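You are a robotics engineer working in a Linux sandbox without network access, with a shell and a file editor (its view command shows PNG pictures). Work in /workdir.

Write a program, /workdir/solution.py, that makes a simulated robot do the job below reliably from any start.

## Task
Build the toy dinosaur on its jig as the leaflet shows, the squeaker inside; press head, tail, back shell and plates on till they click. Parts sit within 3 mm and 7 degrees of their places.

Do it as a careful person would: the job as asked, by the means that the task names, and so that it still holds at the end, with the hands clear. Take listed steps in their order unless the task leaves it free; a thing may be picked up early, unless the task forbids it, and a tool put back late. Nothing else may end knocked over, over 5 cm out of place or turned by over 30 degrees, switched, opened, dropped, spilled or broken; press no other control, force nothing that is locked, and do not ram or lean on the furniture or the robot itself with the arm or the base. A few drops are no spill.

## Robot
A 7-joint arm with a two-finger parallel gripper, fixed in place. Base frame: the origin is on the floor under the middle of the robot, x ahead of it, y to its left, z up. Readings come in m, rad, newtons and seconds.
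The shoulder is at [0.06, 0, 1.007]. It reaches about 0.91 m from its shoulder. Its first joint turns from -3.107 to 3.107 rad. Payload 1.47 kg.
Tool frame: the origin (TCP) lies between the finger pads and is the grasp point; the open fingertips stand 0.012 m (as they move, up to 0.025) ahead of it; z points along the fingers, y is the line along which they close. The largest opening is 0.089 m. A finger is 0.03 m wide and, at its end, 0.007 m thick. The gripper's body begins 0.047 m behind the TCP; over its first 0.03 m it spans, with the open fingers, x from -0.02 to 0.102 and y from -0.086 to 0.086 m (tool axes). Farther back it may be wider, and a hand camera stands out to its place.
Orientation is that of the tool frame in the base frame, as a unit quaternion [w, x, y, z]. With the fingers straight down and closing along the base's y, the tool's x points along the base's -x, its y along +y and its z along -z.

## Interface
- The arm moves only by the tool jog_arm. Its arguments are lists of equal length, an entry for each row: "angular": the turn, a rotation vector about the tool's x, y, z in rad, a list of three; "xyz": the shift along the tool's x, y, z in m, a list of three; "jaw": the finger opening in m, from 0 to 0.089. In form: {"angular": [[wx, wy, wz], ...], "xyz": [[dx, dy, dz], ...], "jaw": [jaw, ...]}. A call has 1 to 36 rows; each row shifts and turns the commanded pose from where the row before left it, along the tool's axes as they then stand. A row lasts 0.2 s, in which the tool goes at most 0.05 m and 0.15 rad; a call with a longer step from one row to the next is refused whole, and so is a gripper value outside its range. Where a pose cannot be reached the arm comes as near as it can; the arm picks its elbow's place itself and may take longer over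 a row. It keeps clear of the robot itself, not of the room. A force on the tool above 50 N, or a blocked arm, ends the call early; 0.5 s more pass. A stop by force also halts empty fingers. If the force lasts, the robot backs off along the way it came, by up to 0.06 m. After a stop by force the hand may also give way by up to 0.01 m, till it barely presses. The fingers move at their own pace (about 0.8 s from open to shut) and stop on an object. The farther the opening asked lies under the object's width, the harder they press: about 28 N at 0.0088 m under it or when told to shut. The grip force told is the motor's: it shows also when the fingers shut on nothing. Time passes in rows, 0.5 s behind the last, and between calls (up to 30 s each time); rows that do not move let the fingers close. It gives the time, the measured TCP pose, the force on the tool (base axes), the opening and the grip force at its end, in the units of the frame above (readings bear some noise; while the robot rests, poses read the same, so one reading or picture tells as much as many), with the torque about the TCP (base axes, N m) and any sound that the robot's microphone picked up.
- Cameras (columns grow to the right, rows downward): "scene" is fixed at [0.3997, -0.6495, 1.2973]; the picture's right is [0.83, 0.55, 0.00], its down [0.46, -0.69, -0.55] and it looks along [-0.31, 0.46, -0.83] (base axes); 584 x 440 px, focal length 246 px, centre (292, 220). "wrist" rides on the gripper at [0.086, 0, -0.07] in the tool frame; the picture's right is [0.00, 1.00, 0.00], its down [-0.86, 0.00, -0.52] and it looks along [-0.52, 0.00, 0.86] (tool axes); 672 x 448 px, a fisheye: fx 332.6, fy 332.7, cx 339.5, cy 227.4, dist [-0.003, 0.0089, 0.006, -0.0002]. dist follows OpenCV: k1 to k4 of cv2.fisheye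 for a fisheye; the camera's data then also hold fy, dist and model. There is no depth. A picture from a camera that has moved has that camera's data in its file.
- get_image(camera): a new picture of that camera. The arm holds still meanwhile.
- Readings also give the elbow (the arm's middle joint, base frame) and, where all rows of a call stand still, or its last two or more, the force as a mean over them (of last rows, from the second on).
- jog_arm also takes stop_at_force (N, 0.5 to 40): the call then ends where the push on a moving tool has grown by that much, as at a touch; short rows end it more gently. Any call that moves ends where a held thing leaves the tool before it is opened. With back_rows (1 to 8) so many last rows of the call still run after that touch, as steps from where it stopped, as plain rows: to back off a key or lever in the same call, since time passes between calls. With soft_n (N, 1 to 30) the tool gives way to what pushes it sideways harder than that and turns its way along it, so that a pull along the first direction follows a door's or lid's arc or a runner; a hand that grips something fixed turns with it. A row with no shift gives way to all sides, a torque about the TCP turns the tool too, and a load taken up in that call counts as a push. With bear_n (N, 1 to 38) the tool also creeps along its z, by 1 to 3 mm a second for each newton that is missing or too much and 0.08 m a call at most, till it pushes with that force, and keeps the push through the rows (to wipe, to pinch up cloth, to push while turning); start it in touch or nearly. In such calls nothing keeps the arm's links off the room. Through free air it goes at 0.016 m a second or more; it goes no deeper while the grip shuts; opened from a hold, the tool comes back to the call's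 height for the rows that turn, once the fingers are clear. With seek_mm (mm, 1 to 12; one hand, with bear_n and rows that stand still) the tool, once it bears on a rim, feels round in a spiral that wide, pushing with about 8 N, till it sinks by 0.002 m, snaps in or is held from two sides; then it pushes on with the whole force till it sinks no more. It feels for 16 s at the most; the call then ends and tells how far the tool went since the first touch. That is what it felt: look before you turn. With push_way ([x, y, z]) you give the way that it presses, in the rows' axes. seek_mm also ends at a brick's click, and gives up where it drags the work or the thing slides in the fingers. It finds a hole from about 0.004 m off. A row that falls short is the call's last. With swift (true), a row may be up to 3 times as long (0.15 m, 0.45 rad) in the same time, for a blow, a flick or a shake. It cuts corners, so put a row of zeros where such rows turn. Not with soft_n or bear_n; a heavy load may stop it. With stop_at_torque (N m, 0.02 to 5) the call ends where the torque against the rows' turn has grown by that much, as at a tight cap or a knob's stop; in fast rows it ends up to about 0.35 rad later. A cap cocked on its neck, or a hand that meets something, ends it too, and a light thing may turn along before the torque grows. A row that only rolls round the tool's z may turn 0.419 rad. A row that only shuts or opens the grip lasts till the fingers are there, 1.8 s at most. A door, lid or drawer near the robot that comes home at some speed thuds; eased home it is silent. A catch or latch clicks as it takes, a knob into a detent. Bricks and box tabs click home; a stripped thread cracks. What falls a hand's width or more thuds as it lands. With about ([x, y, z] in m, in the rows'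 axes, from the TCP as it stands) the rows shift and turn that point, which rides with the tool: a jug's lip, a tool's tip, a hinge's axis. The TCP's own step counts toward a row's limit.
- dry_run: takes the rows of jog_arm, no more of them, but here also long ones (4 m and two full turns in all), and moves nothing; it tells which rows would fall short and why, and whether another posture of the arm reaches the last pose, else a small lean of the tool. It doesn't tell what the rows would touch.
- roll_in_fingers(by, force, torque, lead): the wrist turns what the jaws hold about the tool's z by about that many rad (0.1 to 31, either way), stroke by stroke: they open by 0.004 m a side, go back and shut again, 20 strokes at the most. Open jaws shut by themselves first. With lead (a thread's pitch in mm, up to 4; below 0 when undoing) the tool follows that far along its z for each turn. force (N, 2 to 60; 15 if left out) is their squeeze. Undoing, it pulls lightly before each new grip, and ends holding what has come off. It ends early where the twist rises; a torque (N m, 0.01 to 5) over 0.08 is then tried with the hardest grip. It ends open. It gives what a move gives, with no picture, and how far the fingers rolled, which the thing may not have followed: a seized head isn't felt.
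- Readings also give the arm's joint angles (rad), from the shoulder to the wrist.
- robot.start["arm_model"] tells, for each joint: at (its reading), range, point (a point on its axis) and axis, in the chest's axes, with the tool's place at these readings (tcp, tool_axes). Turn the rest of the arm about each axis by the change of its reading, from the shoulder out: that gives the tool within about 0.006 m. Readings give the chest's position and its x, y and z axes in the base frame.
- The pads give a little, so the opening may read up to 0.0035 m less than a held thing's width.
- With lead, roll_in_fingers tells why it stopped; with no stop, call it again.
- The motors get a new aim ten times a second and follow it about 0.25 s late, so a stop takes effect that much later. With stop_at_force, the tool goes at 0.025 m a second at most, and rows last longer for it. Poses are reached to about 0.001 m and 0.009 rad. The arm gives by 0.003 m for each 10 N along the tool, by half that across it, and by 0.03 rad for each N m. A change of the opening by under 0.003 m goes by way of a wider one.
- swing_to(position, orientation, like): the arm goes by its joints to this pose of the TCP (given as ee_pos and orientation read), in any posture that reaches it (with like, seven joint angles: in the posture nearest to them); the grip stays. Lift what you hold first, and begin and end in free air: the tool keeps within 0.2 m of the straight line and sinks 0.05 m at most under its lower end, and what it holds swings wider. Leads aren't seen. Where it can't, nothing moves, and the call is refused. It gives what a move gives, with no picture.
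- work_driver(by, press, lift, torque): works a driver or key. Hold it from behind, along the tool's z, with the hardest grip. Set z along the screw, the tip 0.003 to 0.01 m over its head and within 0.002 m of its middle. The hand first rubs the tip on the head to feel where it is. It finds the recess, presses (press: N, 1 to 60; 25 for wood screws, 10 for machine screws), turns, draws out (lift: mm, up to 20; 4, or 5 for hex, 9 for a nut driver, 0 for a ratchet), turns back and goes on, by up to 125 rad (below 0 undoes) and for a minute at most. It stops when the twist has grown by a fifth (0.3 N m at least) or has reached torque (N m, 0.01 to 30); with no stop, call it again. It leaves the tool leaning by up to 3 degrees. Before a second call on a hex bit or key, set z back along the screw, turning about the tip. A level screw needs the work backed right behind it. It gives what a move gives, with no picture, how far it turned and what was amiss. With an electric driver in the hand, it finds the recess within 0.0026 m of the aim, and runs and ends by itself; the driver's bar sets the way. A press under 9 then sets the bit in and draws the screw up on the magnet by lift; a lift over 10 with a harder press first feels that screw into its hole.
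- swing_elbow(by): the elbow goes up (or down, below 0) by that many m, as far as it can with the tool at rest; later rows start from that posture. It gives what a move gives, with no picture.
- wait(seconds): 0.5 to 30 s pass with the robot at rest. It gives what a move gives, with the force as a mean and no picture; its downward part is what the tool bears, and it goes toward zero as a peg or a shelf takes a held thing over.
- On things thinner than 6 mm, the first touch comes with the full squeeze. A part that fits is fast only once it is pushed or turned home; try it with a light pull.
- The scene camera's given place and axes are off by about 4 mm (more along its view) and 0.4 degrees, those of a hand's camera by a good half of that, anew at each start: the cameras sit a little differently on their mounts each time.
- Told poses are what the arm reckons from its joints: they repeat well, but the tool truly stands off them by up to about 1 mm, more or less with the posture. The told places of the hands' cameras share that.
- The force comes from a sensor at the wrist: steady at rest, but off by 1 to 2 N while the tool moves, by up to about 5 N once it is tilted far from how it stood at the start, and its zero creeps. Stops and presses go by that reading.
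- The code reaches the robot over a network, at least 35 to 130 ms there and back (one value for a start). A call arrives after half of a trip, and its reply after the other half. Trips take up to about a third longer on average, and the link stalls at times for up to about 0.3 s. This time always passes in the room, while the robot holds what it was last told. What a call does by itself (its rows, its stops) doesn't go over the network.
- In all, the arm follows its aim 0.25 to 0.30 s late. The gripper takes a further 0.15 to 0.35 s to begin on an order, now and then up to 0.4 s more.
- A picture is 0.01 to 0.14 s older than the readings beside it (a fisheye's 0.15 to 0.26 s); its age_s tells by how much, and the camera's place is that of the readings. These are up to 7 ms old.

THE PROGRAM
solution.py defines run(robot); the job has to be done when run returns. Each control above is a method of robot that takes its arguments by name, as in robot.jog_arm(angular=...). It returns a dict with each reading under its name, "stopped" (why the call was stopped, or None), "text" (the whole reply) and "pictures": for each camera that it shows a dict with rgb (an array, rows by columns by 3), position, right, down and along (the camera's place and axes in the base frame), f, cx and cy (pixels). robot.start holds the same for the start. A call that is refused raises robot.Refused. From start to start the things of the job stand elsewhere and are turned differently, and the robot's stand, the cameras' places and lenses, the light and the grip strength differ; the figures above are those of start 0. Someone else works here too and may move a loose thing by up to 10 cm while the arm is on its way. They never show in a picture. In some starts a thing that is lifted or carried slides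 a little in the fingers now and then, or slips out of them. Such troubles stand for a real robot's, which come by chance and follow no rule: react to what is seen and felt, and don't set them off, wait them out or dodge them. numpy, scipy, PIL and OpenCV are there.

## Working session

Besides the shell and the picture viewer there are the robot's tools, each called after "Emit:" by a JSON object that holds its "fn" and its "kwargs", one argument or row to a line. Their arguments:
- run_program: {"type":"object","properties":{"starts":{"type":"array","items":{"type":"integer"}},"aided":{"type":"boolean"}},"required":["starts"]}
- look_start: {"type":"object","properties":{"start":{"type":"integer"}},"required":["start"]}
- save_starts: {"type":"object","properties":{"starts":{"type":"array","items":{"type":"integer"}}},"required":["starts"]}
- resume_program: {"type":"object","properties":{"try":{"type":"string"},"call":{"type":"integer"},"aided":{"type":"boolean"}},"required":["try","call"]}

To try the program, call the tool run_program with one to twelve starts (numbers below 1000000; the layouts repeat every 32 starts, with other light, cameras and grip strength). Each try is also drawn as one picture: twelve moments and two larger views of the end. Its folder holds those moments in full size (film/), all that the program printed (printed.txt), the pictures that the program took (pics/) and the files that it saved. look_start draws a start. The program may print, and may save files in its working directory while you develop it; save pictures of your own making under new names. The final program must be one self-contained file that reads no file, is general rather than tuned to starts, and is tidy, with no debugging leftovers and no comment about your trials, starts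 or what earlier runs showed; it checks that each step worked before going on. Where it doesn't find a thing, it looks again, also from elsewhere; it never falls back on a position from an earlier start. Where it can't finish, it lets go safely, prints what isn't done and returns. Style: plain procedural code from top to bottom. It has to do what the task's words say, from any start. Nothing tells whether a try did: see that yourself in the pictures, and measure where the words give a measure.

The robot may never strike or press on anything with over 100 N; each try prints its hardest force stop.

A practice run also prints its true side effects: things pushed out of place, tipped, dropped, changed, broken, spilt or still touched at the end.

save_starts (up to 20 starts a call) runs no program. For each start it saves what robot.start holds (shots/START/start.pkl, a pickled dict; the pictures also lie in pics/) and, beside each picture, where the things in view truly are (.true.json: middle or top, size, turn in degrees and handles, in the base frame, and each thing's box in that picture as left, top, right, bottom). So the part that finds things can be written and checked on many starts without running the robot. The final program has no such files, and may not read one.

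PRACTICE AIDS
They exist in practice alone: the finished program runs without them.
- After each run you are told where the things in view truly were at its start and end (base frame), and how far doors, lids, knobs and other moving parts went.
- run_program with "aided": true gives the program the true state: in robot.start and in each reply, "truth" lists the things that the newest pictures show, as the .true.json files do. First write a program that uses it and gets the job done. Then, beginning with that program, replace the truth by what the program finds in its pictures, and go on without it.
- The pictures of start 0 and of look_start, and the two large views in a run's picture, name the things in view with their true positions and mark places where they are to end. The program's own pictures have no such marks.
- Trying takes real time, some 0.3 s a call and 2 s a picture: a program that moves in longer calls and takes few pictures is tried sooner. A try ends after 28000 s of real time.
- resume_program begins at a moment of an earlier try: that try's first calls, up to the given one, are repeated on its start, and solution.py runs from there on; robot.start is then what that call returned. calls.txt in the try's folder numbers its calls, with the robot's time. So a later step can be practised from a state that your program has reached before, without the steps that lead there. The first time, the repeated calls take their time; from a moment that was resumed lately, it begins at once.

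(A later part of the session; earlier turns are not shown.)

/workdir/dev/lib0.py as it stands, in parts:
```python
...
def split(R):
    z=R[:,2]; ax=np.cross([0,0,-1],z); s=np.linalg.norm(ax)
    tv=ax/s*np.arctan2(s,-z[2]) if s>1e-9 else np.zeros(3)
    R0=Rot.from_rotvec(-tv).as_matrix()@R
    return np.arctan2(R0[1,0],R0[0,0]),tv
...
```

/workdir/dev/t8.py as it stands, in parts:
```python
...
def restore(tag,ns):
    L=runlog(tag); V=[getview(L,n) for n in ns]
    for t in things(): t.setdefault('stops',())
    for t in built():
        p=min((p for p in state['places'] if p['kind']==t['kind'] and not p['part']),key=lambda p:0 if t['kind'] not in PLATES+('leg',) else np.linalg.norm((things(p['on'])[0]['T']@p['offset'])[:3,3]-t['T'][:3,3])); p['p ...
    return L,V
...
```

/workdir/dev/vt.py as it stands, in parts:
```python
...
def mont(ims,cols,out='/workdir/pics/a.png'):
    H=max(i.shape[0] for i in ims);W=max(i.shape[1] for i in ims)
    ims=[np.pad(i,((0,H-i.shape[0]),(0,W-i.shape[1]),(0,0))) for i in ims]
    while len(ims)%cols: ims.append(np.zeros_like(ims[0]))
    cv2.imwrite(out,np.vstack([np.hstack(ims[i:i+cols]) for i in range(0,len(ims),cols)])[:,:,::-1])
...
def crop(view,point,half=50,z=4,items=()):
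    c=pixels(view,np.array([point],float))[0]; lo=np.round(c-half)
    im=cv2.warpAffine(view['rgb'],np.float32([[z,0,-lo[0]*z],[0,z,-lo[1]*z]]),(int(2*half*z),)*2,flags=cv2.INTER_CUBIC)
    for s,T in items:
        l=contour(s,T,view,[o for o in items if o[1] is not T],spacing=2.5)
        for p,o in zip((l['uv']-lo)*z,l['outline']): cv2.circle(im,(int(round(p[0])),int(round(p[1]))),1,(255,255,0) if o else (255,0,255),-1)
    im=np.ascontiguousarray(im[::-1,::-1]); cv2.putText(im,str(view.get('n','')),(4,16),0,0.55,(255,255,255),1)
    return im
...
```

Emit:
{"fn": "run_program", "kwargs": {
  "starts": [128,129,130,135,138,143,145,148,149,151],
  "aided": true
}}

```text
start 128: the program ran to its end; ended at 805 s after 583 calls; force stops 0; side effects: none; picture: runs/026_start128/film.png
truly, at the start (base frame, m): figure jig middle [0.41, -0.195, 0.75], turned -90.0 degrees; cream belly shell middle [0.378, 0.177, 0.763], turned -81.0 degrees; dinosaur leg middle [0.54, -0.151, 0.754], turned 140.0 degrees; dinosaur leg middle [0.293, -0.297, 0.754], turned -76.0 degrees; dinosaur leg middle [0.254, -0.251, 0.754], turned 8.0 degrees; black squeaker middle [0.442, -0.589, 0.752], turned 140.0 degrees; dinosaur head middle [0.291, -0.127, 0.755], turned -153.0 degrees; dinosaur tail middle [0.254, 0.135, 0.755], turned 116.0 degrees; teal back shell middle [0.46, 0.187, 0.765], turned -87.0 degrees; small red back plate middle [0.493, -0.255, 0.754], turned -90.0 degrees; medium red back plate middle [0.492, -0.303, 0.758], turned -144.0 degrees; large red back plate middle [0.468, -0.455, 0.769], turned -90.0 degrees; medium red back plate middle [0.619, -0.431, 0.758], turned -116.0 degrees; small red back plate middle [0.565, -0.57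, 0.754], turned -137.0 degrees; white parts board middle [0.41, -0.455, 0.749], turned -90.0 degrees
truly, at the end (base frame, m): figure jig middle [0.41, -0.195, 0.75], turned -90.0 degrees; cream belly shell middle [0.41, -0.196, 0.791], turned -90.0 degrees; dinosaur head middle [0.41, -0.123, 0.809], turned -90.0 degrees; dinosaur tail middle [0.41, -0.271, 0.809], turned -90.0 degrees; teal back shell middle [0.41, -0.196, 0.824], turned 90.0 degrees; small red back plate middle [0.41, -0.152, 0.847], turned 90.0 degrees; medium red back plate middle [0.41, -0.173, 0.853], turned 90.0 degrees; large red back plate middle [0.41, -0.196, 0.856], turned -91.0 degrees; medium red back plate middle [0.41, -0.219, 0.853], turned -90.0 degrees; small red back plate middle [0.41, -0.24, 0.847], turned -91.0 degrees; dinosaur leaflet middle [0.69, -0.146, 0.873], turned -93.0 degrees; white parts board middle [0.41, -0.455, 0.749], turned -90.0 degrees
The dinosaur is built.

start 129: the program ran to its end; ended at 970 s after 580 calls; force stops 0; side effects: none; picture: runs/026_start129/film.png
truly, at the start (base frame, m): figure jig middle [0.534, 0.187, 0.75], turned -45.0 degrees; cream belly shell middle [0.263, 0.519, 0.763], turned -177.0 degrees; dinosaur leg middle [0.63, 0.322, 0.754], turned 19.0 degrees; dinosaur leg middle [0.758, 0.219, 0.754], turned 110.0 degrees; dinosaur leg middle [0.472, 0.118, 0.754], turned 139.0 degrees; dinosaur leg middle [0.785, 0.064, 0.757], turned -125.0 degrees; black squeaker middle [0.48, 0.023, 0.752], turned 19.0 degrees; dinosaur head middle [0.359, 0.44, 0.759], turned -18.0 degrees; dinosaur tail middle [0.452, 0.33, 0.759], turned -88.0 degrees; teal back shell middle [0.284, 0.234, 0.761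], turned 105.0 degrees; small red back plate middle [0.658, 0.127, 0.754], turned -113.0 degrees; medium red back plate middle [0.626, 0.379, 0.758], turned -176.0 degrees; large red back plate middle [0.757, 0.036, 0.769], turned -44.0 degrees; medium red back plate middle [0.761, -0.134, 0.745], turned 45.0 degrees; small red back plate middle [0.885, -0.057, 0.754], turned 46.0 degrees; tray of dinosaur shells middle [0.355, 0.388, 0.747], turned -46.0 degrees
truly, at the end (base frame, m): figure jig middle [0.534, 0.187, 0.75], turned -45.0 degrees; cream belly shell middle [0.534, 0.188, 0.791], turned -45.0 degrees; dinosaur leg middle [0.544, 0.15, 0.768], turned 113.0 degrees; dinosaur leg middle [0.499, 0.201, 0.768], turned 152.0 degrees; black squeaker middle [0.534, 0.188, 0.806], turned 61.0 degrees; dinosaur head middle [0.483, 0.239, 0.809], turned -45.0 degrees; dinosaur tail middle [0.509, 0.03, 0.749], turned -177.0 degrees; teal back shell middle [0.284, 0.234, 0.761], turned 105.0 degrees; small red back plate middle [0.658, 0.127, 0.754], turned -113.0 degrees; medium red back plate middle [0.626, 0.379, 0.758], turned -176.0 degrees; large red back plate middle [0.757, 0.036, 0.769], turned -44.0 degrees; medium red back plate middle [0.761, -0.134, 0.745], turned 45.0 degrees; small red back plate middle [0.885, -0.057, 0.754], turned 46.0 degrees; white parts board middle [0.717, -0.006, 0.749], turned -44.0 degrees
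Not done, not in place: tail, back, small plate, medium plate, large plate, medium plate, small plate

start 130: the program ran to its end; ended at 828 s after 588 calls; force stops 0; side effects: none; picture: runs/026_start130/film.png
truly, at the start (base frame, m): figure jig middle [0.46, -0.045, 0.75], turned -90.0 degrees; cream belly shell middle [0.437, 0.279, 0.763], turned 161.0 degrees; dinosaur leg middle [0.547, 0.022, 0.754], turned -151.0 degrees; dinosaur leg middle [0.352, -0.128, 0.754], turned -90.0 degrees; dinosaur leg middle [0.63, -0.508, 0.754], turned -161.0 degrees; dinosaur leg middle [0.557, -0.282, 0.757], turned 141.0 degrees; black squeaker middle [0.63, -0.23, 0.752], turned 173.0 degrees; dinosaur head middle [0.333, -0.017, 0.755], turned 65.0 degrees; dinosaur tail middle [0.623, 0.354, 0.755], turned -37.0 degrees; teal back shell middle [0.31, 0.127, 0.761], turned -54.0 degrees; small red back plate middle [0.429, -0.236, 0.76], turned -177.0 degrees; medium red back plate middle [0.572, -0.091, 0.758], turned 145.0 degrees; large red back plate middle [0.518, -0.305, 0.769], turned -90.0 degrees; medium red back plate middle [0.542, -0.376, 0.764], turned -54.0 degrees; small red back plate middle [0.561, -0.521, 0.754], turned -35.0 degrees; dinosaur leaflet middle [0.774, -0.036, 0.873], turned -92.0 degrees
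truly, at the end (base frame, m): figure jig middle [0.46, -0.045, 0.75], turned -90.0 degrees; cream belly shell middle [0.46, -0.045, 0.791], turned -91.0 degrees; dinosaur leg middle [0.445, -0.011, 0.768], turned 170.0 degrees; dinosaur head middle [0.461, 0.028, 0.809], turned -90.0 degrees; dinosaur tail middle [0.46, -0.12, 0.809], turned -91.0 degrees; teal back shell middle [0.46, -0.045, 0.824], turned -91.0 degrees; small red back plate middle [0.461, -0.001, 0.847], turned -89.0 degrees; medium red back plate middle [0.46, -0.068, 0.853], turned 89.0 degrees; large red back plate middle [0.46, -0.045, 0.856], turned -91.0 degrees; medium red back plate middle [0.461, -0.022, 0.853], turned 91.0 degrees; small red back plate middle [0.46, -0.089, 0.847], turned 90.0 degrees; dinosaur leaflet middle [0.774, -0.036, 0.873], turned -92.0 degrees; white parts board middle [0.46, -0.305, 0.749], turned -90.0 degrees
The dinosaur is built.

start 135: the program ran to its end; ended at 1063 s after 691 calls; force stops 0; side effects: none; picture: runs/026_start135/film.png
truly, at the start (base frame, m): figure jig middle [0.46, -0.195, 0.75], turned -90.0 degrees; cream belly shell middle [0.347, -0.027, 0.762], turned -173.0 degrees; dinosaur leg middle [0.577, -0.316, 0.754], turned -105.0 degrees; dinosaur leg middle [0.606, -0.548, 0.754], turned 104.0 degrees; dinosaur leg middle [0.346, -0.288, 0.754], turned 96.0 degrees; dinosaur leg middle [0.45, -0.588, 0.754], turned 59.0 degrees; black squeaker middle [0.343, -0.134, 0.752], turned -158.0 degrees; dinosaur head middle [0.311, 0.075, 0.755], turned -82.0 degrees; dinosaur tail middle [0.653, 0.287, 0.755], turned 122.0 degrees; teal back shell middle [0.497, 0.021, 0.766], turned -177.0 degrees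; small red back plate middle [0.562, -0.398, 0.754], turned -90.0 degrees; medium red back plate middle [0.528, -0.324, 0.758], turned 151.0 degrees; large red back plate middle [0.518, -0.455, 0.769], turned -90.0 degrees; medium red back plate middle [0.673, -0.587, 0.758], turned -174.0 degrees; small red back plate middle [0.374, -0.633, 0.754], turned 137.0 degrees; dinosaur leaflet middle [0.736, -0.177, 0.873], turned -97.0 degrees
truly, at the end (base frame, m): figure jig middle [0.46, -0.195, 0.75], turned -90.0 degrees; dinosaur leg middle [0.441, -0.229, 0.768], turned 89.0 degrees; dinosaur head middle [0.46, -0.122, 0.81], turned -90.0 degrees; dinosaur tail middle [0.46, -0.27, 0.809], turned -90.0 degrees; teal back shell middle [0.46, -0.195, 0.824], turned 90.0 degrees; small red back plate middle [0.46, -0.151, 0.847], turned -90.0 degrees; medium red back plate middle [0.46, -0.218, 0.853], turned 88.0 degrees; large red back plate middle [0.46, -0.195, 0.856], turned -91.0 degrees; medium red back plate middle [0.46, -0.172, 0.853], turned 89.0 degrees; small red back plate middle [0.46, -0.239, 0.847], turned -89.0 degrees; dinosaur leaflet middle [0.736, -0.177, 0.873], turned -97.0 degrees; white parts board middle [0.46, -0.455, 0.749], turned -90.0 degrees
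The dinosaur is built.

start 138: the program ran to its end; ended at 841 s after 613 calls; force stops 0; side effects: none; picture: runs/026_start138/film.png
truly, at the start (base frame, m): figure jig middle [0.39, 0.246, 0.75], turned -144.0 degrees; cream belly shell middle [0.3, 0.486, 0.763], turned 11.0 degrees; dinosaur leg middle [0.766, 0.353, 0.754], turned 63.0 degrees; dinosaur leg middle [0.417, 0.11, 0.754], turned -176.0 degrees; dinosaur leg middle [0.54, 0.039, 0.757], turned 141.0 degrees; dinosaur leg middle [0.678, 0.205, 0.754], turned 176.0 degrees; black squeaker middle [0.69, 0.046, 0.752], turned -89.0 degrees; dinosaur head middle [0.114, 0.41, 0.755], turned -137.0 degrees; dinosaur tail middle [0.168, 0.353, 0.755], turned -83.0 degrees; teal back shell middle [0.166, 0.601, 0.766], turned 4.0 degrees; small red back plate middle [0.739, 0.207, 0.754], turned -59.0 degrees; medium red back plate middle [0.592, 0.267, 0.758], turned 45.0 degrees; large red back plate middle [0.606, 0.192, 0.769], turned -44.0 degrees; medium red back plate middle [0.87, 0.205, 0.758], turned 78.0 degrees; small red back plate middle [0.658, 0.166, 0.76], turned -133.0 degrees; white parts board middle [0.565, 0.151, 0.749], turned -44.0 degrees
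truly, at the end (base frame, m): figure jig middle [0.39, 0.246, 0.75], turned -144.0 degrees; cream belly shell middle [0.39, 0.245, 0.791], turned -144.0 degrees; dinosaur leg middle [0.351, 0.241, 0.768], turned -102.0 degrees; dinosaur leg middle [0.408, 0.278, 0.768], turned -114.0 degrees; dinosaur head middle [0.448, 0.288, 0.809], turned -144.0 degrees; dinosaur tail middle [0.329, 0.201, 0.809], turned -144.0 degrees; teal back shell middle [0.39, 0.246, 0.824], turned 36.0 degrees; small red back plate middle [0.354, 0.219, 0.847], turned 37.0 degrees; medium red back plate middle [0.408, 0.259, 0.853], turned 35.0 degrees; large red back plate middle [0.39, 0.246, 0.856], turned 36.0 degrees; medium red back plate middle [0.371, 0.232, 0.853], turned -143.0 degrees; small red back plate middle [0.425, 0.272, 0.847], turned -143.0 degrees; white parts board middle [0.565, 0.15, 0.749], turned -44.0 degrees
The dinosaur is built.

start 143: the program ran to its end; ended at 901 s after 669 calls; force stops 0; side effects: none; picture: runs/026_start143/film.png
truly, at the start (base frame, m): figure jig middle [0.415, 0.23, 0.75], turned 96.0 degrees; cream belly shell middle [0.113, 0.514, 0.762], turned -113.0 degrees; dinosaur leg middle [0.674, 0.349, 0.754], turned -151.0 degrees; dinosaur leg middle [0.609, 0.231, 0.754], turned 119.0 degrees; dinosaur leg middle [0.539, 0.31, 0.754], turned -162.0 degrees; dinosaur leg middle [0.776, 0.193, 0.754], turned -58.0 degrees; black squeaker middle [0.718, 0.011, 0.758], turned -132.0 degrees; dinosaur head middle [0.58, 0.413, 0.755], turned 144.0 degrees; dinosaur tail middle [0.493, 0.499, 0.755], turned 165.0 degrees; teal back shell middle [0.257, 0.582, 0.765], turned -51.0 degrees; large red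 back plate middle [0.723, 0.15, 0.769], turned -45.0 degrees; medium red back plate middle [0.557, 0.033, 0.758], turned 170.0 degrees; small red back plate middle [0.677, 0.088, 0.76], turned 174.0 degrees
truly, at the end (base frame, m): figure jig middle [0.415, 0.23, 0.75], turned 96.0 degrees; cream belly shell middle [0.415, 0.231, 0.791], turned 96.0 degrees; dinosaur leg middle [0.392, 0.262, 0.768], turned -158.0 degrees; dinosaur head middle [0.422, 0.158, 0.809], turned 96.0 degrees; dinosaur tail middle [0.407, 0.305, 0.809], turned 96.0 degrees; teal back shell middle [0.415, 0.23, 0.824], turned -84.0 degrees; small red back plate middle [0.41, 0.274, 0.847], turned 97.0 degrees; medium red back plate middle [0.412, 0.253, 0.853], turned -85.0 degrees; large red back plate middle [0.415, 0.23, 0.856], turned 95.0 degrees; medium red back plate middle [0.417, 0.207, 0.853], turned -84.0 degrees; small red back plate middle [0.419, 0.186, 0.847], turned -84.0 degrees
The dinosaur is built.

start 145: the program ran to its end; ended at 936 s after 692 calls; force stops 0; side effects: none; picture: runs/026_start145/film.png
truly, at the start (base frame, m): figure jig middle [0.494, -0.148, 0.75], turned -93.0 degrees; cream belly shell middle [0.353, 0.222, 0.763], turned -5.0 degrees; dinosaur leg middle [0.319, -0.437, 0.754], turned 164.0 degrees; dinosaur leg middle [0.617, -0.423, 0.754], turned 164.0 degrees; dinosaur leg middle [0.345, -0.244, 0.754], turned 115.0 degrees; dinosaur leg middle [0.4, -0.257, 0.754], turned -155.0 degrees; black squeaker middle [0.578, -0.472, 0.752], turned -53.0 degrees; dinosaur head middle [0.392, 0.053, 0.759], turned 76.0 degrees; dinosaur tail middle [0.381, -0.107, 0.755], turned 80.0 degrees; teal back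 shell middle [0.505, 0.19, 0.765], turned -93.0 degrees; small red back plate middle [0.358, -0.354, 0.747], turned 141.0 degrees; medium red back plate middle [0.646, -0.336, 0.758], turned 85.0 degrees; large red back plate middle [0.518, -0.405, 0.769], turned -90.0 degrees; medium red back plate middle [0.632, -0.473, 0.758], turned -138.0 degrees; small red back plate middle [0.511, -0.591, 0.754], turned -47.0 degrees; tray of dinosaur shells middle [0.452, 0.15, 0.747], turned -90.0 degrees
truly, at the end (base frame, m): figure jig middle [0.494, -0.148, 0.75], turned -93.0 degrees; cream belly shell middle [0.494, -0.148, 0.791], turned -93.0 degrees; dinosaur head middle [0.499, -0.075, 0.809], turned -93.0 degrees; dinosaur tail middle [0.489, -0.222, 0.809], turned -95.0 degrees; teal back shell middle [0.494, -0.147, 0.824], turned 87.0 degrees; small red back plate middle [0.492, -0.191, 0.847], turned 86.0 degrees; medium red back plate middle [0.496, -0.124, 0.853], turned 87.0 degrees; large red back plate middle [0.494, -0.147, 0.856], turned -94.0 degrees; medium red back plate middle [0.493, -0.17, 0.853], turned -94.0 degrees; small red back plate middle [0.497, -0.104, 0.847], turned -95.0 degrees; dinosaur leaflet middle [0.809, -0.128, 0.873], turned -99.0 degrees
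The dinosaur is built.

start 148: the program ran to its end; ended at 1047 s after 735 calls; force stops 0; side effects: none; picture: runs/026_start148/film.png
truly, at the start (base frame, m): figure jig middle [0.524, -0.099, 0.75], turned 78.0 degrees; cream belly shell middle [0.615, 0.11, 0.759], turned 83.0 degrees; dinosaur leg middle [0.633, -0.515, 0.754], turned -84.0 degrees; dinosaur leg middle [0.675, -0.337, 0.754], turned 177.0 degrees; dinosaur leg middle [0.394, -0.398, 0.76], turned 163.0 degrees; dinosaur leg middle [0.573, -0.405, 0.754], turned 143.0 degrees; black squeaker middle [0.342, -0.115, 0.752], turned -73.0 degrees; dinosaur head middle [0.321, -0.045, 0.755], turned -176.0 degrees; dinosaur tail middle [0.303, 0.178, 0.755], turned -138.0 degrees; teal back shell middle [0.631, 0.294, 0.761], turned -92.0 degrees; small red back plate middle [0.447, -0.229, 0.754], turned 60.0 degrees; medium red back plate middle [0.411, -0.211, 0.758], turned -44.0 degrees; large red back plate middle [0.518, -0.355, 0.769], turned -90.0 degrees; medium red back plate middle [0.475, -0.399, 0.764], turned -44.0 degrees; small red back plate middle [0.657, -0.575, 0.754], turned -155.0 degrees; white parts board middle [0.46, -0.355, 0.749], turned -90.0 degrees
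truly, at the end (base frame, m): figure jig middle [0.524, -0.099, 0.75], turned 78.0 degrees; cream belly shell middle [0.524, -0.098, 0.791], turned 77.0 degrees; dinosaur leg middle [0.501, -0.129, 0.768], turned -101.0 degrees; dinosaur leg middle [0.512, -0.062, 0.768], turned -165.0 degrees; dinosaur head middle [0.507, -0.169, 0.809], turned 77.0 degrees; dinosaur tail middle [0.54, -0.025, 0.809], turned 78.0 degrees; teal back shell middle [0.524, -0.099, 0.824], turned -102.0 degrees; small red back plate middle [0.514, -0.142, 0.847], turned 79.0 degrees; medium red back plate middle [0.529, -0.076, 0.853], turned 77.0 degrees; large red back plate middle [0.524, -0.099, 0.856], turned -103.0 degrees; medium red back plate middle [0.519, -0.121, 0.853], turned 77.0 degrees; small red back plate middle [0.533, -0.056, 0.847], turned 78.0 degrees; dinosaur leaflet middle [0.799, -0.051, 0.873], turned -99.0 degrees; white parts board middle [0.46, -0.355, 0.749], turned -90.0 degrees
The dinosaur is built.

start 149: the program ran to its end; ended at 839 s after 609 calls; force stops 0; side effects: none; picture: runs/026_start149/film.png
truly, at the start (base frame, m): figure jig middle [0.461, 0.177, 0.75], turned -118.0 degrees; cream belly shell middle [0.144, 0.416, 0.762], turned 41.0 degrees; dinosaur leg middle [0.561, 0.318, 0.754], turned 38.0 degrees; dinosaur leg middle [0.587, 0.066, 0.76], turned -17.0 degrees; dinosaur leg middle [0.758, 0.133, 0.754], turned 85.0 degrees; dinosaur leg middle [0.726, -0.112, 0.754], turned 55.0 degrees; black squeaker middle [0.695, 0.282, 0.752], turned -158.0 degrees; dinosaur head middle [0.499, 0.457, 0.755], turned -47.0 degrees; dinosaur tail middle [0.354, 0.337, 0.759], turned -46.0 degrees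; teal back shell middle [0.253, 0.454, 0.765], turned 132.0 degrees; medium red back plate middle [0.576, 0.129, 0.758], turned 137.0 degrees; large red back plate middle [0.723, 0.08, 0.769], turned -45.0 degrees; medium red back plate middle [0.922, 0.112, 0.758], turned -101.0 degrees; small red back plate middle [0.793, 0.077, 0.754], turned 143.0 degrees; tray of dinosaur shells middle [0.288, 0.414, 0.747], turned -48.0 degrees
truly, at the end (base frame, m): figure jig middle [0.461, 0.177, 0.75], turned -118.0 degrees; cream belly shell middle [0.461, 0.176, 0.791], turned -118.0 degrees; dinosaur leg middle [0.463, 0.214, 0.768], turned 43.0 degrees; dinosaur leg middle [0.428, 0.155, 0.768], turned 43.0 degrees; dinosaur head middle [0.494, 0.24, 0.809], turned -117.0 degrees; dinosaur tail middle [0.426, 0.11, 0.809], turned -118.0 degrees; teal back shell middle [0.461, 0.176, 0.824], turned 62.0 degrees; small red back plate middle [0.482, 0.215, 0.847], turned -119.0 degrees; medium red back plate middle [0.45, 0.156, 0.853], turned 61.0 degrees; large red back plate middle [0.461, 0.176, 0.856], turned -118.0 degrees; medium red back plate middle [0.472, 0.197, 0.853], turned 61.0 degrees; small red back plate middle [0.44, 0.137, 0.847], turned -119.0 degrees
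The dinosaur is built.

start 151: the program ran to its end; ended at 863 s after 652 calls; force stops 0; side effects: none; picture: runs/026_start151/film.png
truly, at the start (base frame, m): figure jig middle [0.421, -0.077, 0.75], turned -71.0 degrees; cream belly shell middle [0.335, 0.379, 0.761], turned 7.0 degrees; dinosaur leg middle [0.463, -0.254, 0.76], turned 127.0 degrees; dinosaur leg middle [0.455, -0.495, 0.754], turned 47.0 degrees; dinosaur leg middle [0.532, -0.558, 0.754], turned 135.0 degrees; dinosaur leg middle [0.34, -0.315, 0.754], turned -93.0 degrees; black squeaker middle [0.382, -0.403, 0.758], turned 162.0 degrees; dinosaur head middle [0.653, 0.241, 0.755], turned -57.0 degrees; dinosaur tail middle [0.409, 0.248, 0.759], turned 113.0 degrees; teal back shell middle [0.482, 0.296, 0.765], turned 100.0 degrees; small red back plate middle [0.601, -0.2, 0.754], turned 24.0 degrees; medium red back plate middle [0.566, -0.128, 0.758], turned -29.0 degrees; large red back plate middle [0.518, -0.305, 0.769], turned -90.0 degrees; medium red back plate middle [0.507, -0.501, 0.758], turned 52.0 degrees; white parts board middle [0.46, -0.305, 0.749], turned -90.0 degrees
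truly, at the end (base frame, m): figure jig middle [0.421, -0.077, 0.75], turned -71.0 degrees; cream belly shell middle [0.421, -0.077, 0.791], turned -71.0 degrees; dinosaur leg middle [0.425, -0.04, 0.768], turned -147.0 degrees; dinosaur leg middle [0.451, -0.103, 0.768], turned -50.0 degrees; dinosaur head middle [0.397, -0.009, 0.809], turned -70.0 degrees; dinosaur tail middle [0.446, -0.148, 0.809], turned -71.0 degrees; teal back shell middle [0.421, -0.077, 0.824], turned -71.0 degrees; small red back plate middle [0.407, -0.035, 0.847], turned -71.0 degrees; medium red back plate middle [0.414, -0.055, 0.853], turned -71.0 degrees; large red back plate middle [0.421, -0.077, 0.856], turned -71.0 degrees; medium red back plate middle [0.429, -0.099, 0.853], turned 109.0 degrees; small red back plate middle [0.436, -0.118, 0.847], turned 109.0 degrees; dinosaur leaflet middle [0.765, -0.083, 0.873], turned -82.0 degrees; white parts board middle [0.46, -0.305, 0.749], turned -90.0 degrees
The dinosaur is built.
```

```bash
cd /workdir && python3 dev/an.py 026 129; python3 dev/an.py 026 128 130 135 138 143 145 148 149 151 | cut -c1-150
```

```text
== 129
  ( leg c0.3(p0.1 q0.2) y0 s0 d8 t15/15 m7 )
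82s c38 v12 has_stayed False [0. 0. 0.]
82s c38 v12 pick_up False gap -1.0/22.5
  ( tail c2.1(p0.1 q1.2) y0 s-6 d3 t15/15 m7 )
513s c337 v70 pick_up False gap 18.0/18.6
514s c338 v70 STOPPED stopped in row 1: the held thing left the tool; the commanded pose is now the measured one
514s c338 v70 give_up LOST tail
551s c363 v78 plan_step tail STAGE-asitis c21.7(p0.1 q0.1) y5 s0 d5 t2/2 m7
620s c398 v82 roll_over 1.5N:9.2 moved 34 F[0.3, 0.3, -0.3]
642s c411 v84 roll_over 1.5N:6.7 moved 33 F[0.2, -0.3, -0.6]
665s c424 v86 roll_over 1.5N:7.9 moved 33 F[0.5, -0.1, -0.6]
673s c431 v88 plan_step tail STAGE-asitis c29.5(p0.0 q0.0) y5 s0 d5 t3/3 m7
733s c463 v92 roll_over 1.5N:8.9 moved 34 F[0.4, -0.1, -0.6]
756s c476 v94 roll_over 1.5N:6.7 moved 34 F[0.5, 0.1, -0.6]
779s c489 v96 roll_over 1.5N:7.5 moved 34 F[0.3, -0.1, -0.6]
787s c496 v98 plan_step tail STAGE-asitis c37.5(p0.0 q0.0) y5 s0 d5 t3/3 m7
847s c528 v102 roll_over 1.5N:7.6 moved 34 F[0.1, 0.4, -0.7]
869s c541 v104 roll_over 1.5N:7.5 moved 34 F[0.4, 0.1, -0.4]
892s c554 v106 roll_over 1.5N:8.8 moved 34 F[0.3, 0.1, -0.7]
900s c561 v108 plan_step tail NONE
970s c580 v114 END cpu 219.481990897 MB 353 [('leg', 1), ('tail', 8.0)]
== 128
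  ( head c1.7(p0.1 q1.3) y0 s6 d5 t0/0 m7 )
380s c267 v56 has_stayed True [-0.5 0.6 -1.4]
543s c390 v78 plan_step small plate c4.0(p0.1 q0.8) y2.5 s0 d2 t15/15 m7
  ( small plate c0.7(p0.1 q0.2) y0 s-6 d5 t15/15 m7 )
759s c548 v109 has_stayed True [-0.2 -0.1 -1. ]
805s c583 v115 END cpu 89.630948498 MB 350 []
== 130
  ( tail c2.2(p0.6 q1.3) y0 s-6 d5 t0/0 m5 )
464s c322 v65 has_stayed True [-0.1 -0.4 -1.2]
  ( small plate c0.7(p0.1 q0.2) y0 s-6 d5 t15/15 m7 )
828s c588 v115 END cpu 90.48495235 MB 357 []
== 135
  ( leg c0.0(p0.0 q0.0) y0 s0 d8 t0/0 m7 )
272s c173 v36 set_in ok short 0.1 F[0.5, 0.3, 0.6] 3N:6.1 5N:0.2 3N:5.3 5N:4.0
573s c366 v74 inspect back [498.3 21.6 765.1] r0.07 -> back [497.8 20.7 767.3] q0.49 L2 h3 UNSURE views 4 truth [0.8 -0.3 1.3] L2
604s c378 v78 inspect back [497.8 20.7 767.3] r0.07 -> back [497.8 20.8 767.4] q0.50 L2 h3 UNSURE views 4 truth [0.8 -0.2 1.4] L2
  ( tail c1.7(p0.0 q1.4) y0 s-6 d5 t0/0 m7 )
630s c390 v82 overview 
661s c399 v85 inspect back [390.9 -194.9 764.7] r0.1 -> None views 3
673s c408 v88 inspect back [430.9 -104.9 764.6] r0.1 -> None views 3
684s c417 v91 inspect back [530.9 -194.9 764.7] r0.1 -> None views 3
694s c426 v94 inspect back [490.9 -284.9 764.8] r0.1 -> None views 3
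710s c436 v97 inspect back [382.5 -657.5 755.1] r0.17 -> None views 3
725s c445 v100 inspect back [382.5 -425. 755.1] r0.17 -> None views 3
747s c454 v103 inspect back [382.5 -192.5 755.1] r0.17 -> None views 3
  ( back c0.6(p0.0 q0.1) y0 s0 d4 t2/0 m7 )
759s c464 v106 has_stayed True [-0.4 0.5 0.8]
  ( small plate c0.3(p0.1 q0.1) y0 s0 d5 t15/15 m7 )
810s c502 v113 has_stayed True [0. 0. 1.4]
  ( medium plate c0.4(p0.0 q0.1) y0 s6 d7 t0/0 m7 )
856s c538 v120 has_stayed True [0.5 -0.1 1.1]
  ( large plate c0.9(p0.0 q0.0) y0 s6 d6 t0/0 m7 )
906s c575 v127 has_stayed True [0.7 -0.3 1.9]
946s c607 v133 plan_step medium plate c8.3(p4.5 q1.4) y0 s-8 d5 t60/60 m7
  ( small plate c1.0(p0.1 q0.5) y0 s6 d5 t0/0 m7 )
1063s c689 v147 END cpu 192.408144783 MB 362 []
== 138
  ( leg c0.2(p0.2 q0.0) y0 s0 d8 t19/0 m7 )
268s c174 v36 set_in ok short -0.7 F[-0.3, 0.1, 0.4] 3N:5.7 5N:0.7 3N:7.6 5N:3.8
598s c435 v86 plan_step medium plate STAGE-slot c9.2(p0.7 q0.7) y2.5 s-8 d4 t45/45 m7
  ( small plate c1.2(p0.1 q0.2) y0 s-6 d4 t16/15 m7 )
841s c613 v119 END cpu 127.719940025 MB 352 [('medium plate', 0.25)]
== 143
  ( leg c0.4(p0.1 q0.2) y0 s0 d8 t15/15 m7 )
113s c62 v15 set_in ok short 0.2 F[0.1, 0.2, 0.5] 3N:6.3 5N:-0.2 3N:9.2
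535s c401 v79 plan_step small plate c10.4(p3.4 q2.2) y0 s-12 d4 t13/90 m3
  ( medium plate c0.7(p0.1 q0.4) y0 s-3 d7 t15/15 m7 )
611s c454 v87 STOPPED the held thing left the tool; the commanded pose is now the measured one
611s c454 v87 travel FAILED miss 389.1 goal [413.2 254.8 916.6] j [0.7 0.1 0. 2.1 -0.2 1.1 2.3] at [0.6 0.5 -0.1 1.7 -0.1 0.7 0.5]
612s c455 v87 give_up LOST medium plate
644s c481 v95 plan_step medium plate NONE
653s c487 v97 plan_step medium plate STAGE-slot c15.2(p5.3 q1.1) y2.5 s-12 d2 t60/30 m7
666s c493 v98 has_stayed True [-0.3 -0.1 -1.2]
686s c505 v99 aim hand q0.77 [-0.1 1.7 0.1] [-0.2 1.8 -0.6] truth [0.2 1.5 -1.2] L0 goal [-5.5 -3.6 -0.3]
691s c509 v100 aim hand q0.74 [-0.2 0.1 -0.5] [-0.3 0.2 -0.8] truth [-0.2 1.6 -0.1] L2 goal [-3.2 -3.5 -1.2]
  ( small plate c0.6(p0.1 q0.2) y0 s6 d5 t15/15 m7 )
859s c636 v124 has_stayed True [-0.5 0.1 -1.2]
901s c669 v130 END cpu 126.341696783 MB 351 [('medium plate', 2.25)]
== 145
  ( tail c1.7(p0.1 q1.4) y0 s-6 d5 t0/0 m7 )
438s c327 v65 STOPPED the held thing left the tool; the commanded pose is now the measured one
438s c327 v65 travel FAILED miss 55.5 goal [494.5 -177.8 867.3] j [-0.4 0.1 0. 2.2 -0. 0.8 -1.9] at [-0.3 0.1 -0.1 2.2 0. 0.8 -1.5]
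438s c328 v65 give_up LOST tail
479s c353 v73 plan_step tail c12.8(p8.7 q1.3) y0 s-12 d2 t41/30 m10
530s c369 v75 aim hand q0.30 [-0. 0. 0.] [-0. 0. 0.] truth [-8.4 -0.4 -7.8] L10 goal [0.4 1. 0.2]
535s c373 v76 aim hand q0.30 [-0. -0. -0.] [0. -0. -0.] truth [-7.8 -0.2 -7.5] L10 goal [-0.1 1. 0.3]
541s c379 v77 aim hand q0.30 [-0. 0. -0.] [0. -0. -0.] truth [-7.8 0. -8. ] L10 goal [-0. 0.4 0.2]
547s c385 v78 aim hand q0.30 [-0. 0. -0.] [0. 0. 0.] truth [-8.5 0.1 -8.1] L10 goal [0.3 0.3 0.2]
553s c391 v79 aim hand q0.30 [-0. 0. 0.] [0. 0. -0.] truth [-7.8 -0.2 -7.8] L10 goal [-0.1 0.7 0.2]
559s c397 v80 aim hand q0.30 [-0. 0. -0.] [-0. 0. -0.] truth [-7.7 0.2 -8.1] L10 goal [-0.1 0.3 0.1]
566s c403 v81 aim hand q0.30 [-0. 0. 0.] [-0. 0. 0.] truth [-8.4 -0.9 -7.6] L10 goal [0.3 0.3 0.2]
572s c409 v82 aim hand q0.30 [-0. 0. 0.] [-0. 0. 0.] truth [-8.4 -0.8 -8.7] L12 goal [-0.3 0.4 0.1]
578s c415 v83 aim hand q0.30 [-0. 0. -0.] [0. -0. -0.] truth [-7.6 -0. -8.8] L11 goal [0.3 0.3 0.1]
665s c481 v96 plan_step small plate c3.5(p1.3 q0.2) y0 s-12 d4 t62/15 m7
679s c488 v97 has_stayed True [-0.2 0. -1.3]
722s c524 v103 plan_step medium plate c4.3(p2.8 q0.4) y0 s6 d5 t30/30 m7
767s c558 v108 set_in ok short 0.9 F[0.0, -0.4, -0.3] 3N:5.0 5N:0.2 3N:3.8 5N:0.0 3N:15.0
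  ( small plate c0.7(p0.1 q0.2) y0 s6 d5 t15/15 m7 )
935s c692 v135 END cpu 149.982086073 MB 352 [('tail', 1)]
== 148
  ( leg c0.0(p0.0 q0.0) y0 s0 d8 t1/0 m7 )
255s c173 v36 set_in ok short 0.1 F[0.6, 0.2, 0.7] 3N:6.5 5N:0.5 3N:10.5
496s c357 v72 plan_step back c4.2(p2.5 q0.0) y0 s8 d2 t0/0 m7
551s c395 v79 plan_step small plate c6.9(p0.7 q1.5) y2.5 s-12 d4 t45/45 m7
569s c405 v80 pick_up False gap 16.0/15.8
570s c406 v80 STOPPED stopped in row 1: the held thing left the tool; the commanded pose is now the measured one
570s c406 v80 give_up LOST small plate
606s c431 v88 plan_step small plate STAGE-lying c26.0(p3.3 q2.5) y6 s-12 d3 t45/45 m7
656s c463 v92 plan_step small plate c11.0(p3.3 q2.9) y2.5 s-12 d2 t60/30 m7
682s c477 v93 travel NOROUTE
682s c477 v93 deliver FAILED gap 16.0
683s c479 v94 travel NOROUTE
683s c479 v94 deliver FAILED gap 16.0
683s c479 v94 travel NOROUTE
683s c479 v94 deliver FAILED gap 16.0
683s c479 v94 travel NOROUTE
683s c479 v94 deliver FAILED gap 16.0
685s c480 v94 give_up LOST small plate
730s c511 v102 plan_step small plate STAGE-lying c21.7(p3.1 q0.6) y6 s-3 d3 t0/0 m7
779s c539 v106 plan_step small plate c10.9(p3.2 q2.9) y2.5 s-12 d2 t60/30 m7
832s c575 v109 press small plate True 3N:12.2
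  ( small plate c1.0(p0.1 q0.5) y0 s-6 d5 t0/0 m7 )
1047s c735 v141 END cpu 117.65304824 MB 352 [('small plate', 2.5)]
== 149
438s c307 v63 inspect tail [353.4 338.6 757. ] r0.07 -> tail [353.3 337.2 755.8] q0.66 L1 h-46 views 3 truth [-0.7 0.2 -3.2] L0
  ( back c0.6(p0.0 q0.1) y0 s0 d4 t0/0 m7 )
520s c368 v74 aim hand q0.58 [-0.5 -0. 4.9] [0. 0.1 0.3] truth [0. 1. 1.] L0 goal [-0.4 0.1 0.1]
686s c500 v100 plan_step medium plate STAGE-slot c11.6(p2.6 q1.1) y2.5 s-8 d4 t45/45 m7
  ( small plate c0.6(p0.1 q0.1) y0 s-6 d5 t15/15 m7 )
798s c575 v113 has_stayed True [-0.5 0.2 -1.6]
839s c608 v119 END cpu 137.106459454 MB 349 [('medium plate', 0.25)]
== 151
  ( leg c0.1(p0.1 q0.1) y0 s0 d8 t0/0 m7 )
71s c38 v12 has_stayed False [0. 0. 0.]
71s c38 v12 pick_up False gap -1.0/22.5
  ( leg c0.4(p0.1 q0.2) y0 s0 d8 t15/15 m7 )
108s c56 v15 travel FAILED miss 568.6 goal [447.6 -106.7 839.7] j [-0.3 -0.1 0. 2.6 0.4 0.5 -1.3] at [-0.9 0.9 -0. 1.2 0.2 0.8 -0.5]
108s c56 v15 deliver FAILED gap 22.8
123s c68 v17 give_up set down
  ( leg c0.2(p0.1 q0.1) y0 s0 d8 t0/0 m7 )
150s c88 v22 has_stayed True [-0. -0.5 -1. ]
238s c161 v36 inspect leg [456.5 -495.6 753.7] r0.07 -> None views 3
252s c171 v39 inspect leg [456.5 -495.6 753.7] r0.16 -> None views 3
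  ( head c1.7(p0.1 q1.3) y0 s6 d5 t0/0 m7 )
454s c335 v72 has_stayed True [-0.4 0.4 -1.3]
  ( tail c1.7(p0.1 q1.3) y0 s6 d5 t0/0 m7 )
511s c379 v79 has_stayed True [-0.6 0.2 -1.3]
609s c459 v94 plan_step small plate c9.7(p2.5 q2.0) y2.5 s-12 d4 t60/60 m7
  ( medium plate c0.5(p0.1 q0.1) y0 s6 d7 t0/0 m7 )
686s c509 v102 has_stayed True [-0.3 -0.4 -1.1]
  ( medium plate c0.5(p0.0 q0.2) y0 s6 d7 t0/0 m7 )
777s c582 v116 has_stayed True [-0.3 -0.1 -1. ]
  ( small plate c0.7(p0.1 q0.2) y0 s6 d5 t15/15 m7 )
863s c651 v129 END cpu 104.853263769 MB 350 [('leg', 1), ('leg', 1)]
```

```bash
cd /workdir && awk '$1+0>=505 && $1+0<=760' runs/026_start129/trace.txt | cut -c1-170; cat > /tmp/v.py <<'EOF'
exec(open('/workdir/dev/t8.py').read().split("if __name__")[0])
L,V=restore('026_start129',[80,81,82,83,84,85])
ims=[]
for v in V:
    t=[x for x in v['truth'] if x['name']=='dinosaur tail'][0]; print(t)
    ims.append(crop(v,t['centre'],100,2))
mont(ims,3)
EOF
python3 /tmp/v.py
```

```text
509s c334 v70 come_down floor 0.0 miss [0.4 0.2 0.8]
513s c337 v70 pick_up False gap 18.0/18.6
514s c338 v70 STOPPED stopped in row 1: the held thing left the tool; the commanded pose is now the measured one
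514s c338 v70 give_up LOST tail
532s c351 v74 inspect tail [451.7 328.7 755.1] r0.16 -> tail [441.2 351.7 754.3] q0.73 L69 r69 h-79 views 2 truth [ 1.2 -0.3  1.3] L81
539s c357 v76 inspect tail [441.2 351.7 754.3] r0.07 -> tail [441.  351.5 754.2] q0.70 L81 r81 h-79 views 2 truth [ 1.  -0.5  1.2] L81
551s c363 v78 sits belly home [ 0.3 -0.5  0.1] -0.1 cs0.80
551s c363 v78 sits squeaker home [ 0.5 -0.3  0.3] 0.0 cs0.98
551s c363 v78 sits head home [-0.1  0.1  0.2] 0.7 cs0.67
551s c363 v78 plan_step tail STAGE-asitis c21.7(p0.1 q0.1) y5 s0 d5 t2/2 m7
576s c371 v79 come_down floor 0.0 miss [-0.  -0.2 -0.3]
579s c374 v79 pick_up True gap 16.4/14.6
585s c379 v80 aim hand q0.71 [ 0.1  0.3 -0.8] [-2.5 -0.8 -1.4] truth [-0.2 -2.6  2.4] L86 goal [0. 0. 0.]
602s c392 v82 inspect tail [507.5  27.5 749.8] r0.07 -> tail [507.1  27.3 751.3] q0.74 L81 r81 h-177 views 2 truth [-0.9 -1.7  2.3] L81
620s c398 v82 roll_over  1.5N:9.2 moved 34 F[0.3, 0.3, -0.3]
628s c405 v84 inspect tail [507.1  27.3 751.3] r0.07 -> tail [506.8  26.1 749.9] q0.76 L82 r82 h-177 views 2 truth [-1.2 -2.9  0.9] L81
642s c411 v84 roll_over  1.5N:6.7 moved 33 F[0.2, -0.3, -0.6]
650s c418 v86 inspect tail [506.8  26.1 749.9] r0.07 -> tail [507.2  26.  749.9] q0.76 L82 r82 h-177 views 2 truth [-0.8 -3.   0.9] L81
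665s c424 v86 roll_over  1.5N:7.9 moved 33 F[0.5, -0.1, -0.6]
673s c431 v88 inspect tail [507.2  26.  749.9] r0.07 -> tail [507.   26.3 750.4] q0.76 L82 r82 h-177 views 2 truth [-1.  -2.7  1.4] L81
673s c431 v88 plan_step tail STAGE-asitis c29.5(p0.0 q0.0) y5 s0 d5 t3/3 m7
697s c438 v89 come_down floor 0.0 miss [-0.1  0.  -0.3]
700s c441 v89 pick_up True gap 16.4/14.6
702s c444 v90 aim hand q0.69 [ 0.3  0.7 -0.5] [ 0.7  0.1 -1.5] truth [-0.9 -2.1  2.1] L81 goal [0. 0. 0.]
720s c457 v92 inspect tail [507.5  27.5 749.3] r0.07 -> tail [507.9  26.6 750.6] q0.76 L82 r82 h-177 views 2 truth [-0.1 -3.4  1.6] L81
733s c463 v92 roll_over  1.5N:8.9 moved 34 F[0.4, -0.1, -0.6]
741s c470 v94 inspect tail [507.9  26.6 750.6] r0.07 -> tail [507.9  26.5 749.7] q0.76 L82 r82 h-177 views 2 truth [-0.1 -3.5  0.7] L81
756s c476 v94 roll_over  1.5N:6.7 moved 34 F[0.5, 0.1, -0.6]
{'name': 'dinosaur tail', 'centre': [0.508, 0.029, 0.749], 'size': [0.097, 0.019, 0.03], 'yaw': -177.0, 'tilt': 81, 'foot_top_z': [0.735, 0.764]}
{'name': 'dinosaur tail', 'centre': [0.508, 0.029, 0.749], 'size': [0.097, 0.019, 0.03], 'yaw': -177.0, 'tilt': 81, 'foot_top_z': [0.735, 0.764]}
{'name': 'dinosaur tail', 'centre': [0.508, 0.029, 0.749], 'size': [0.097, 0.019, 0.03], 'yaw': -177.0, 'tilt': 81, 'foot_top_z': [0.735, 0.764]}
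{'name': 'dinosaur tail', 'centre': [0.508, 0.029, 0.749], 'size': [0.097, 0.019, 0.03], 'yaw': -177.0, 'tilt': 81, 'foot_top_z': [0.735, 0.764]}
{'name': 'dinosaur tail', 'centre': [0.508, 0.029, 0.749], 'size': [0.097, 0.019, 0.03], 'yaw': -177.0, 'tilt': 81, 'foot_top_z': [0.735, 0.764]}
{'name': 'dinosaur tail', 'centre': [0.508, 0.029, 0.749], 'size': [0.097, 0.019, 0.03], 'yaw': -177.0, 'tilt': 81, 'foot_top_z': [0.735, 0.764]}
```

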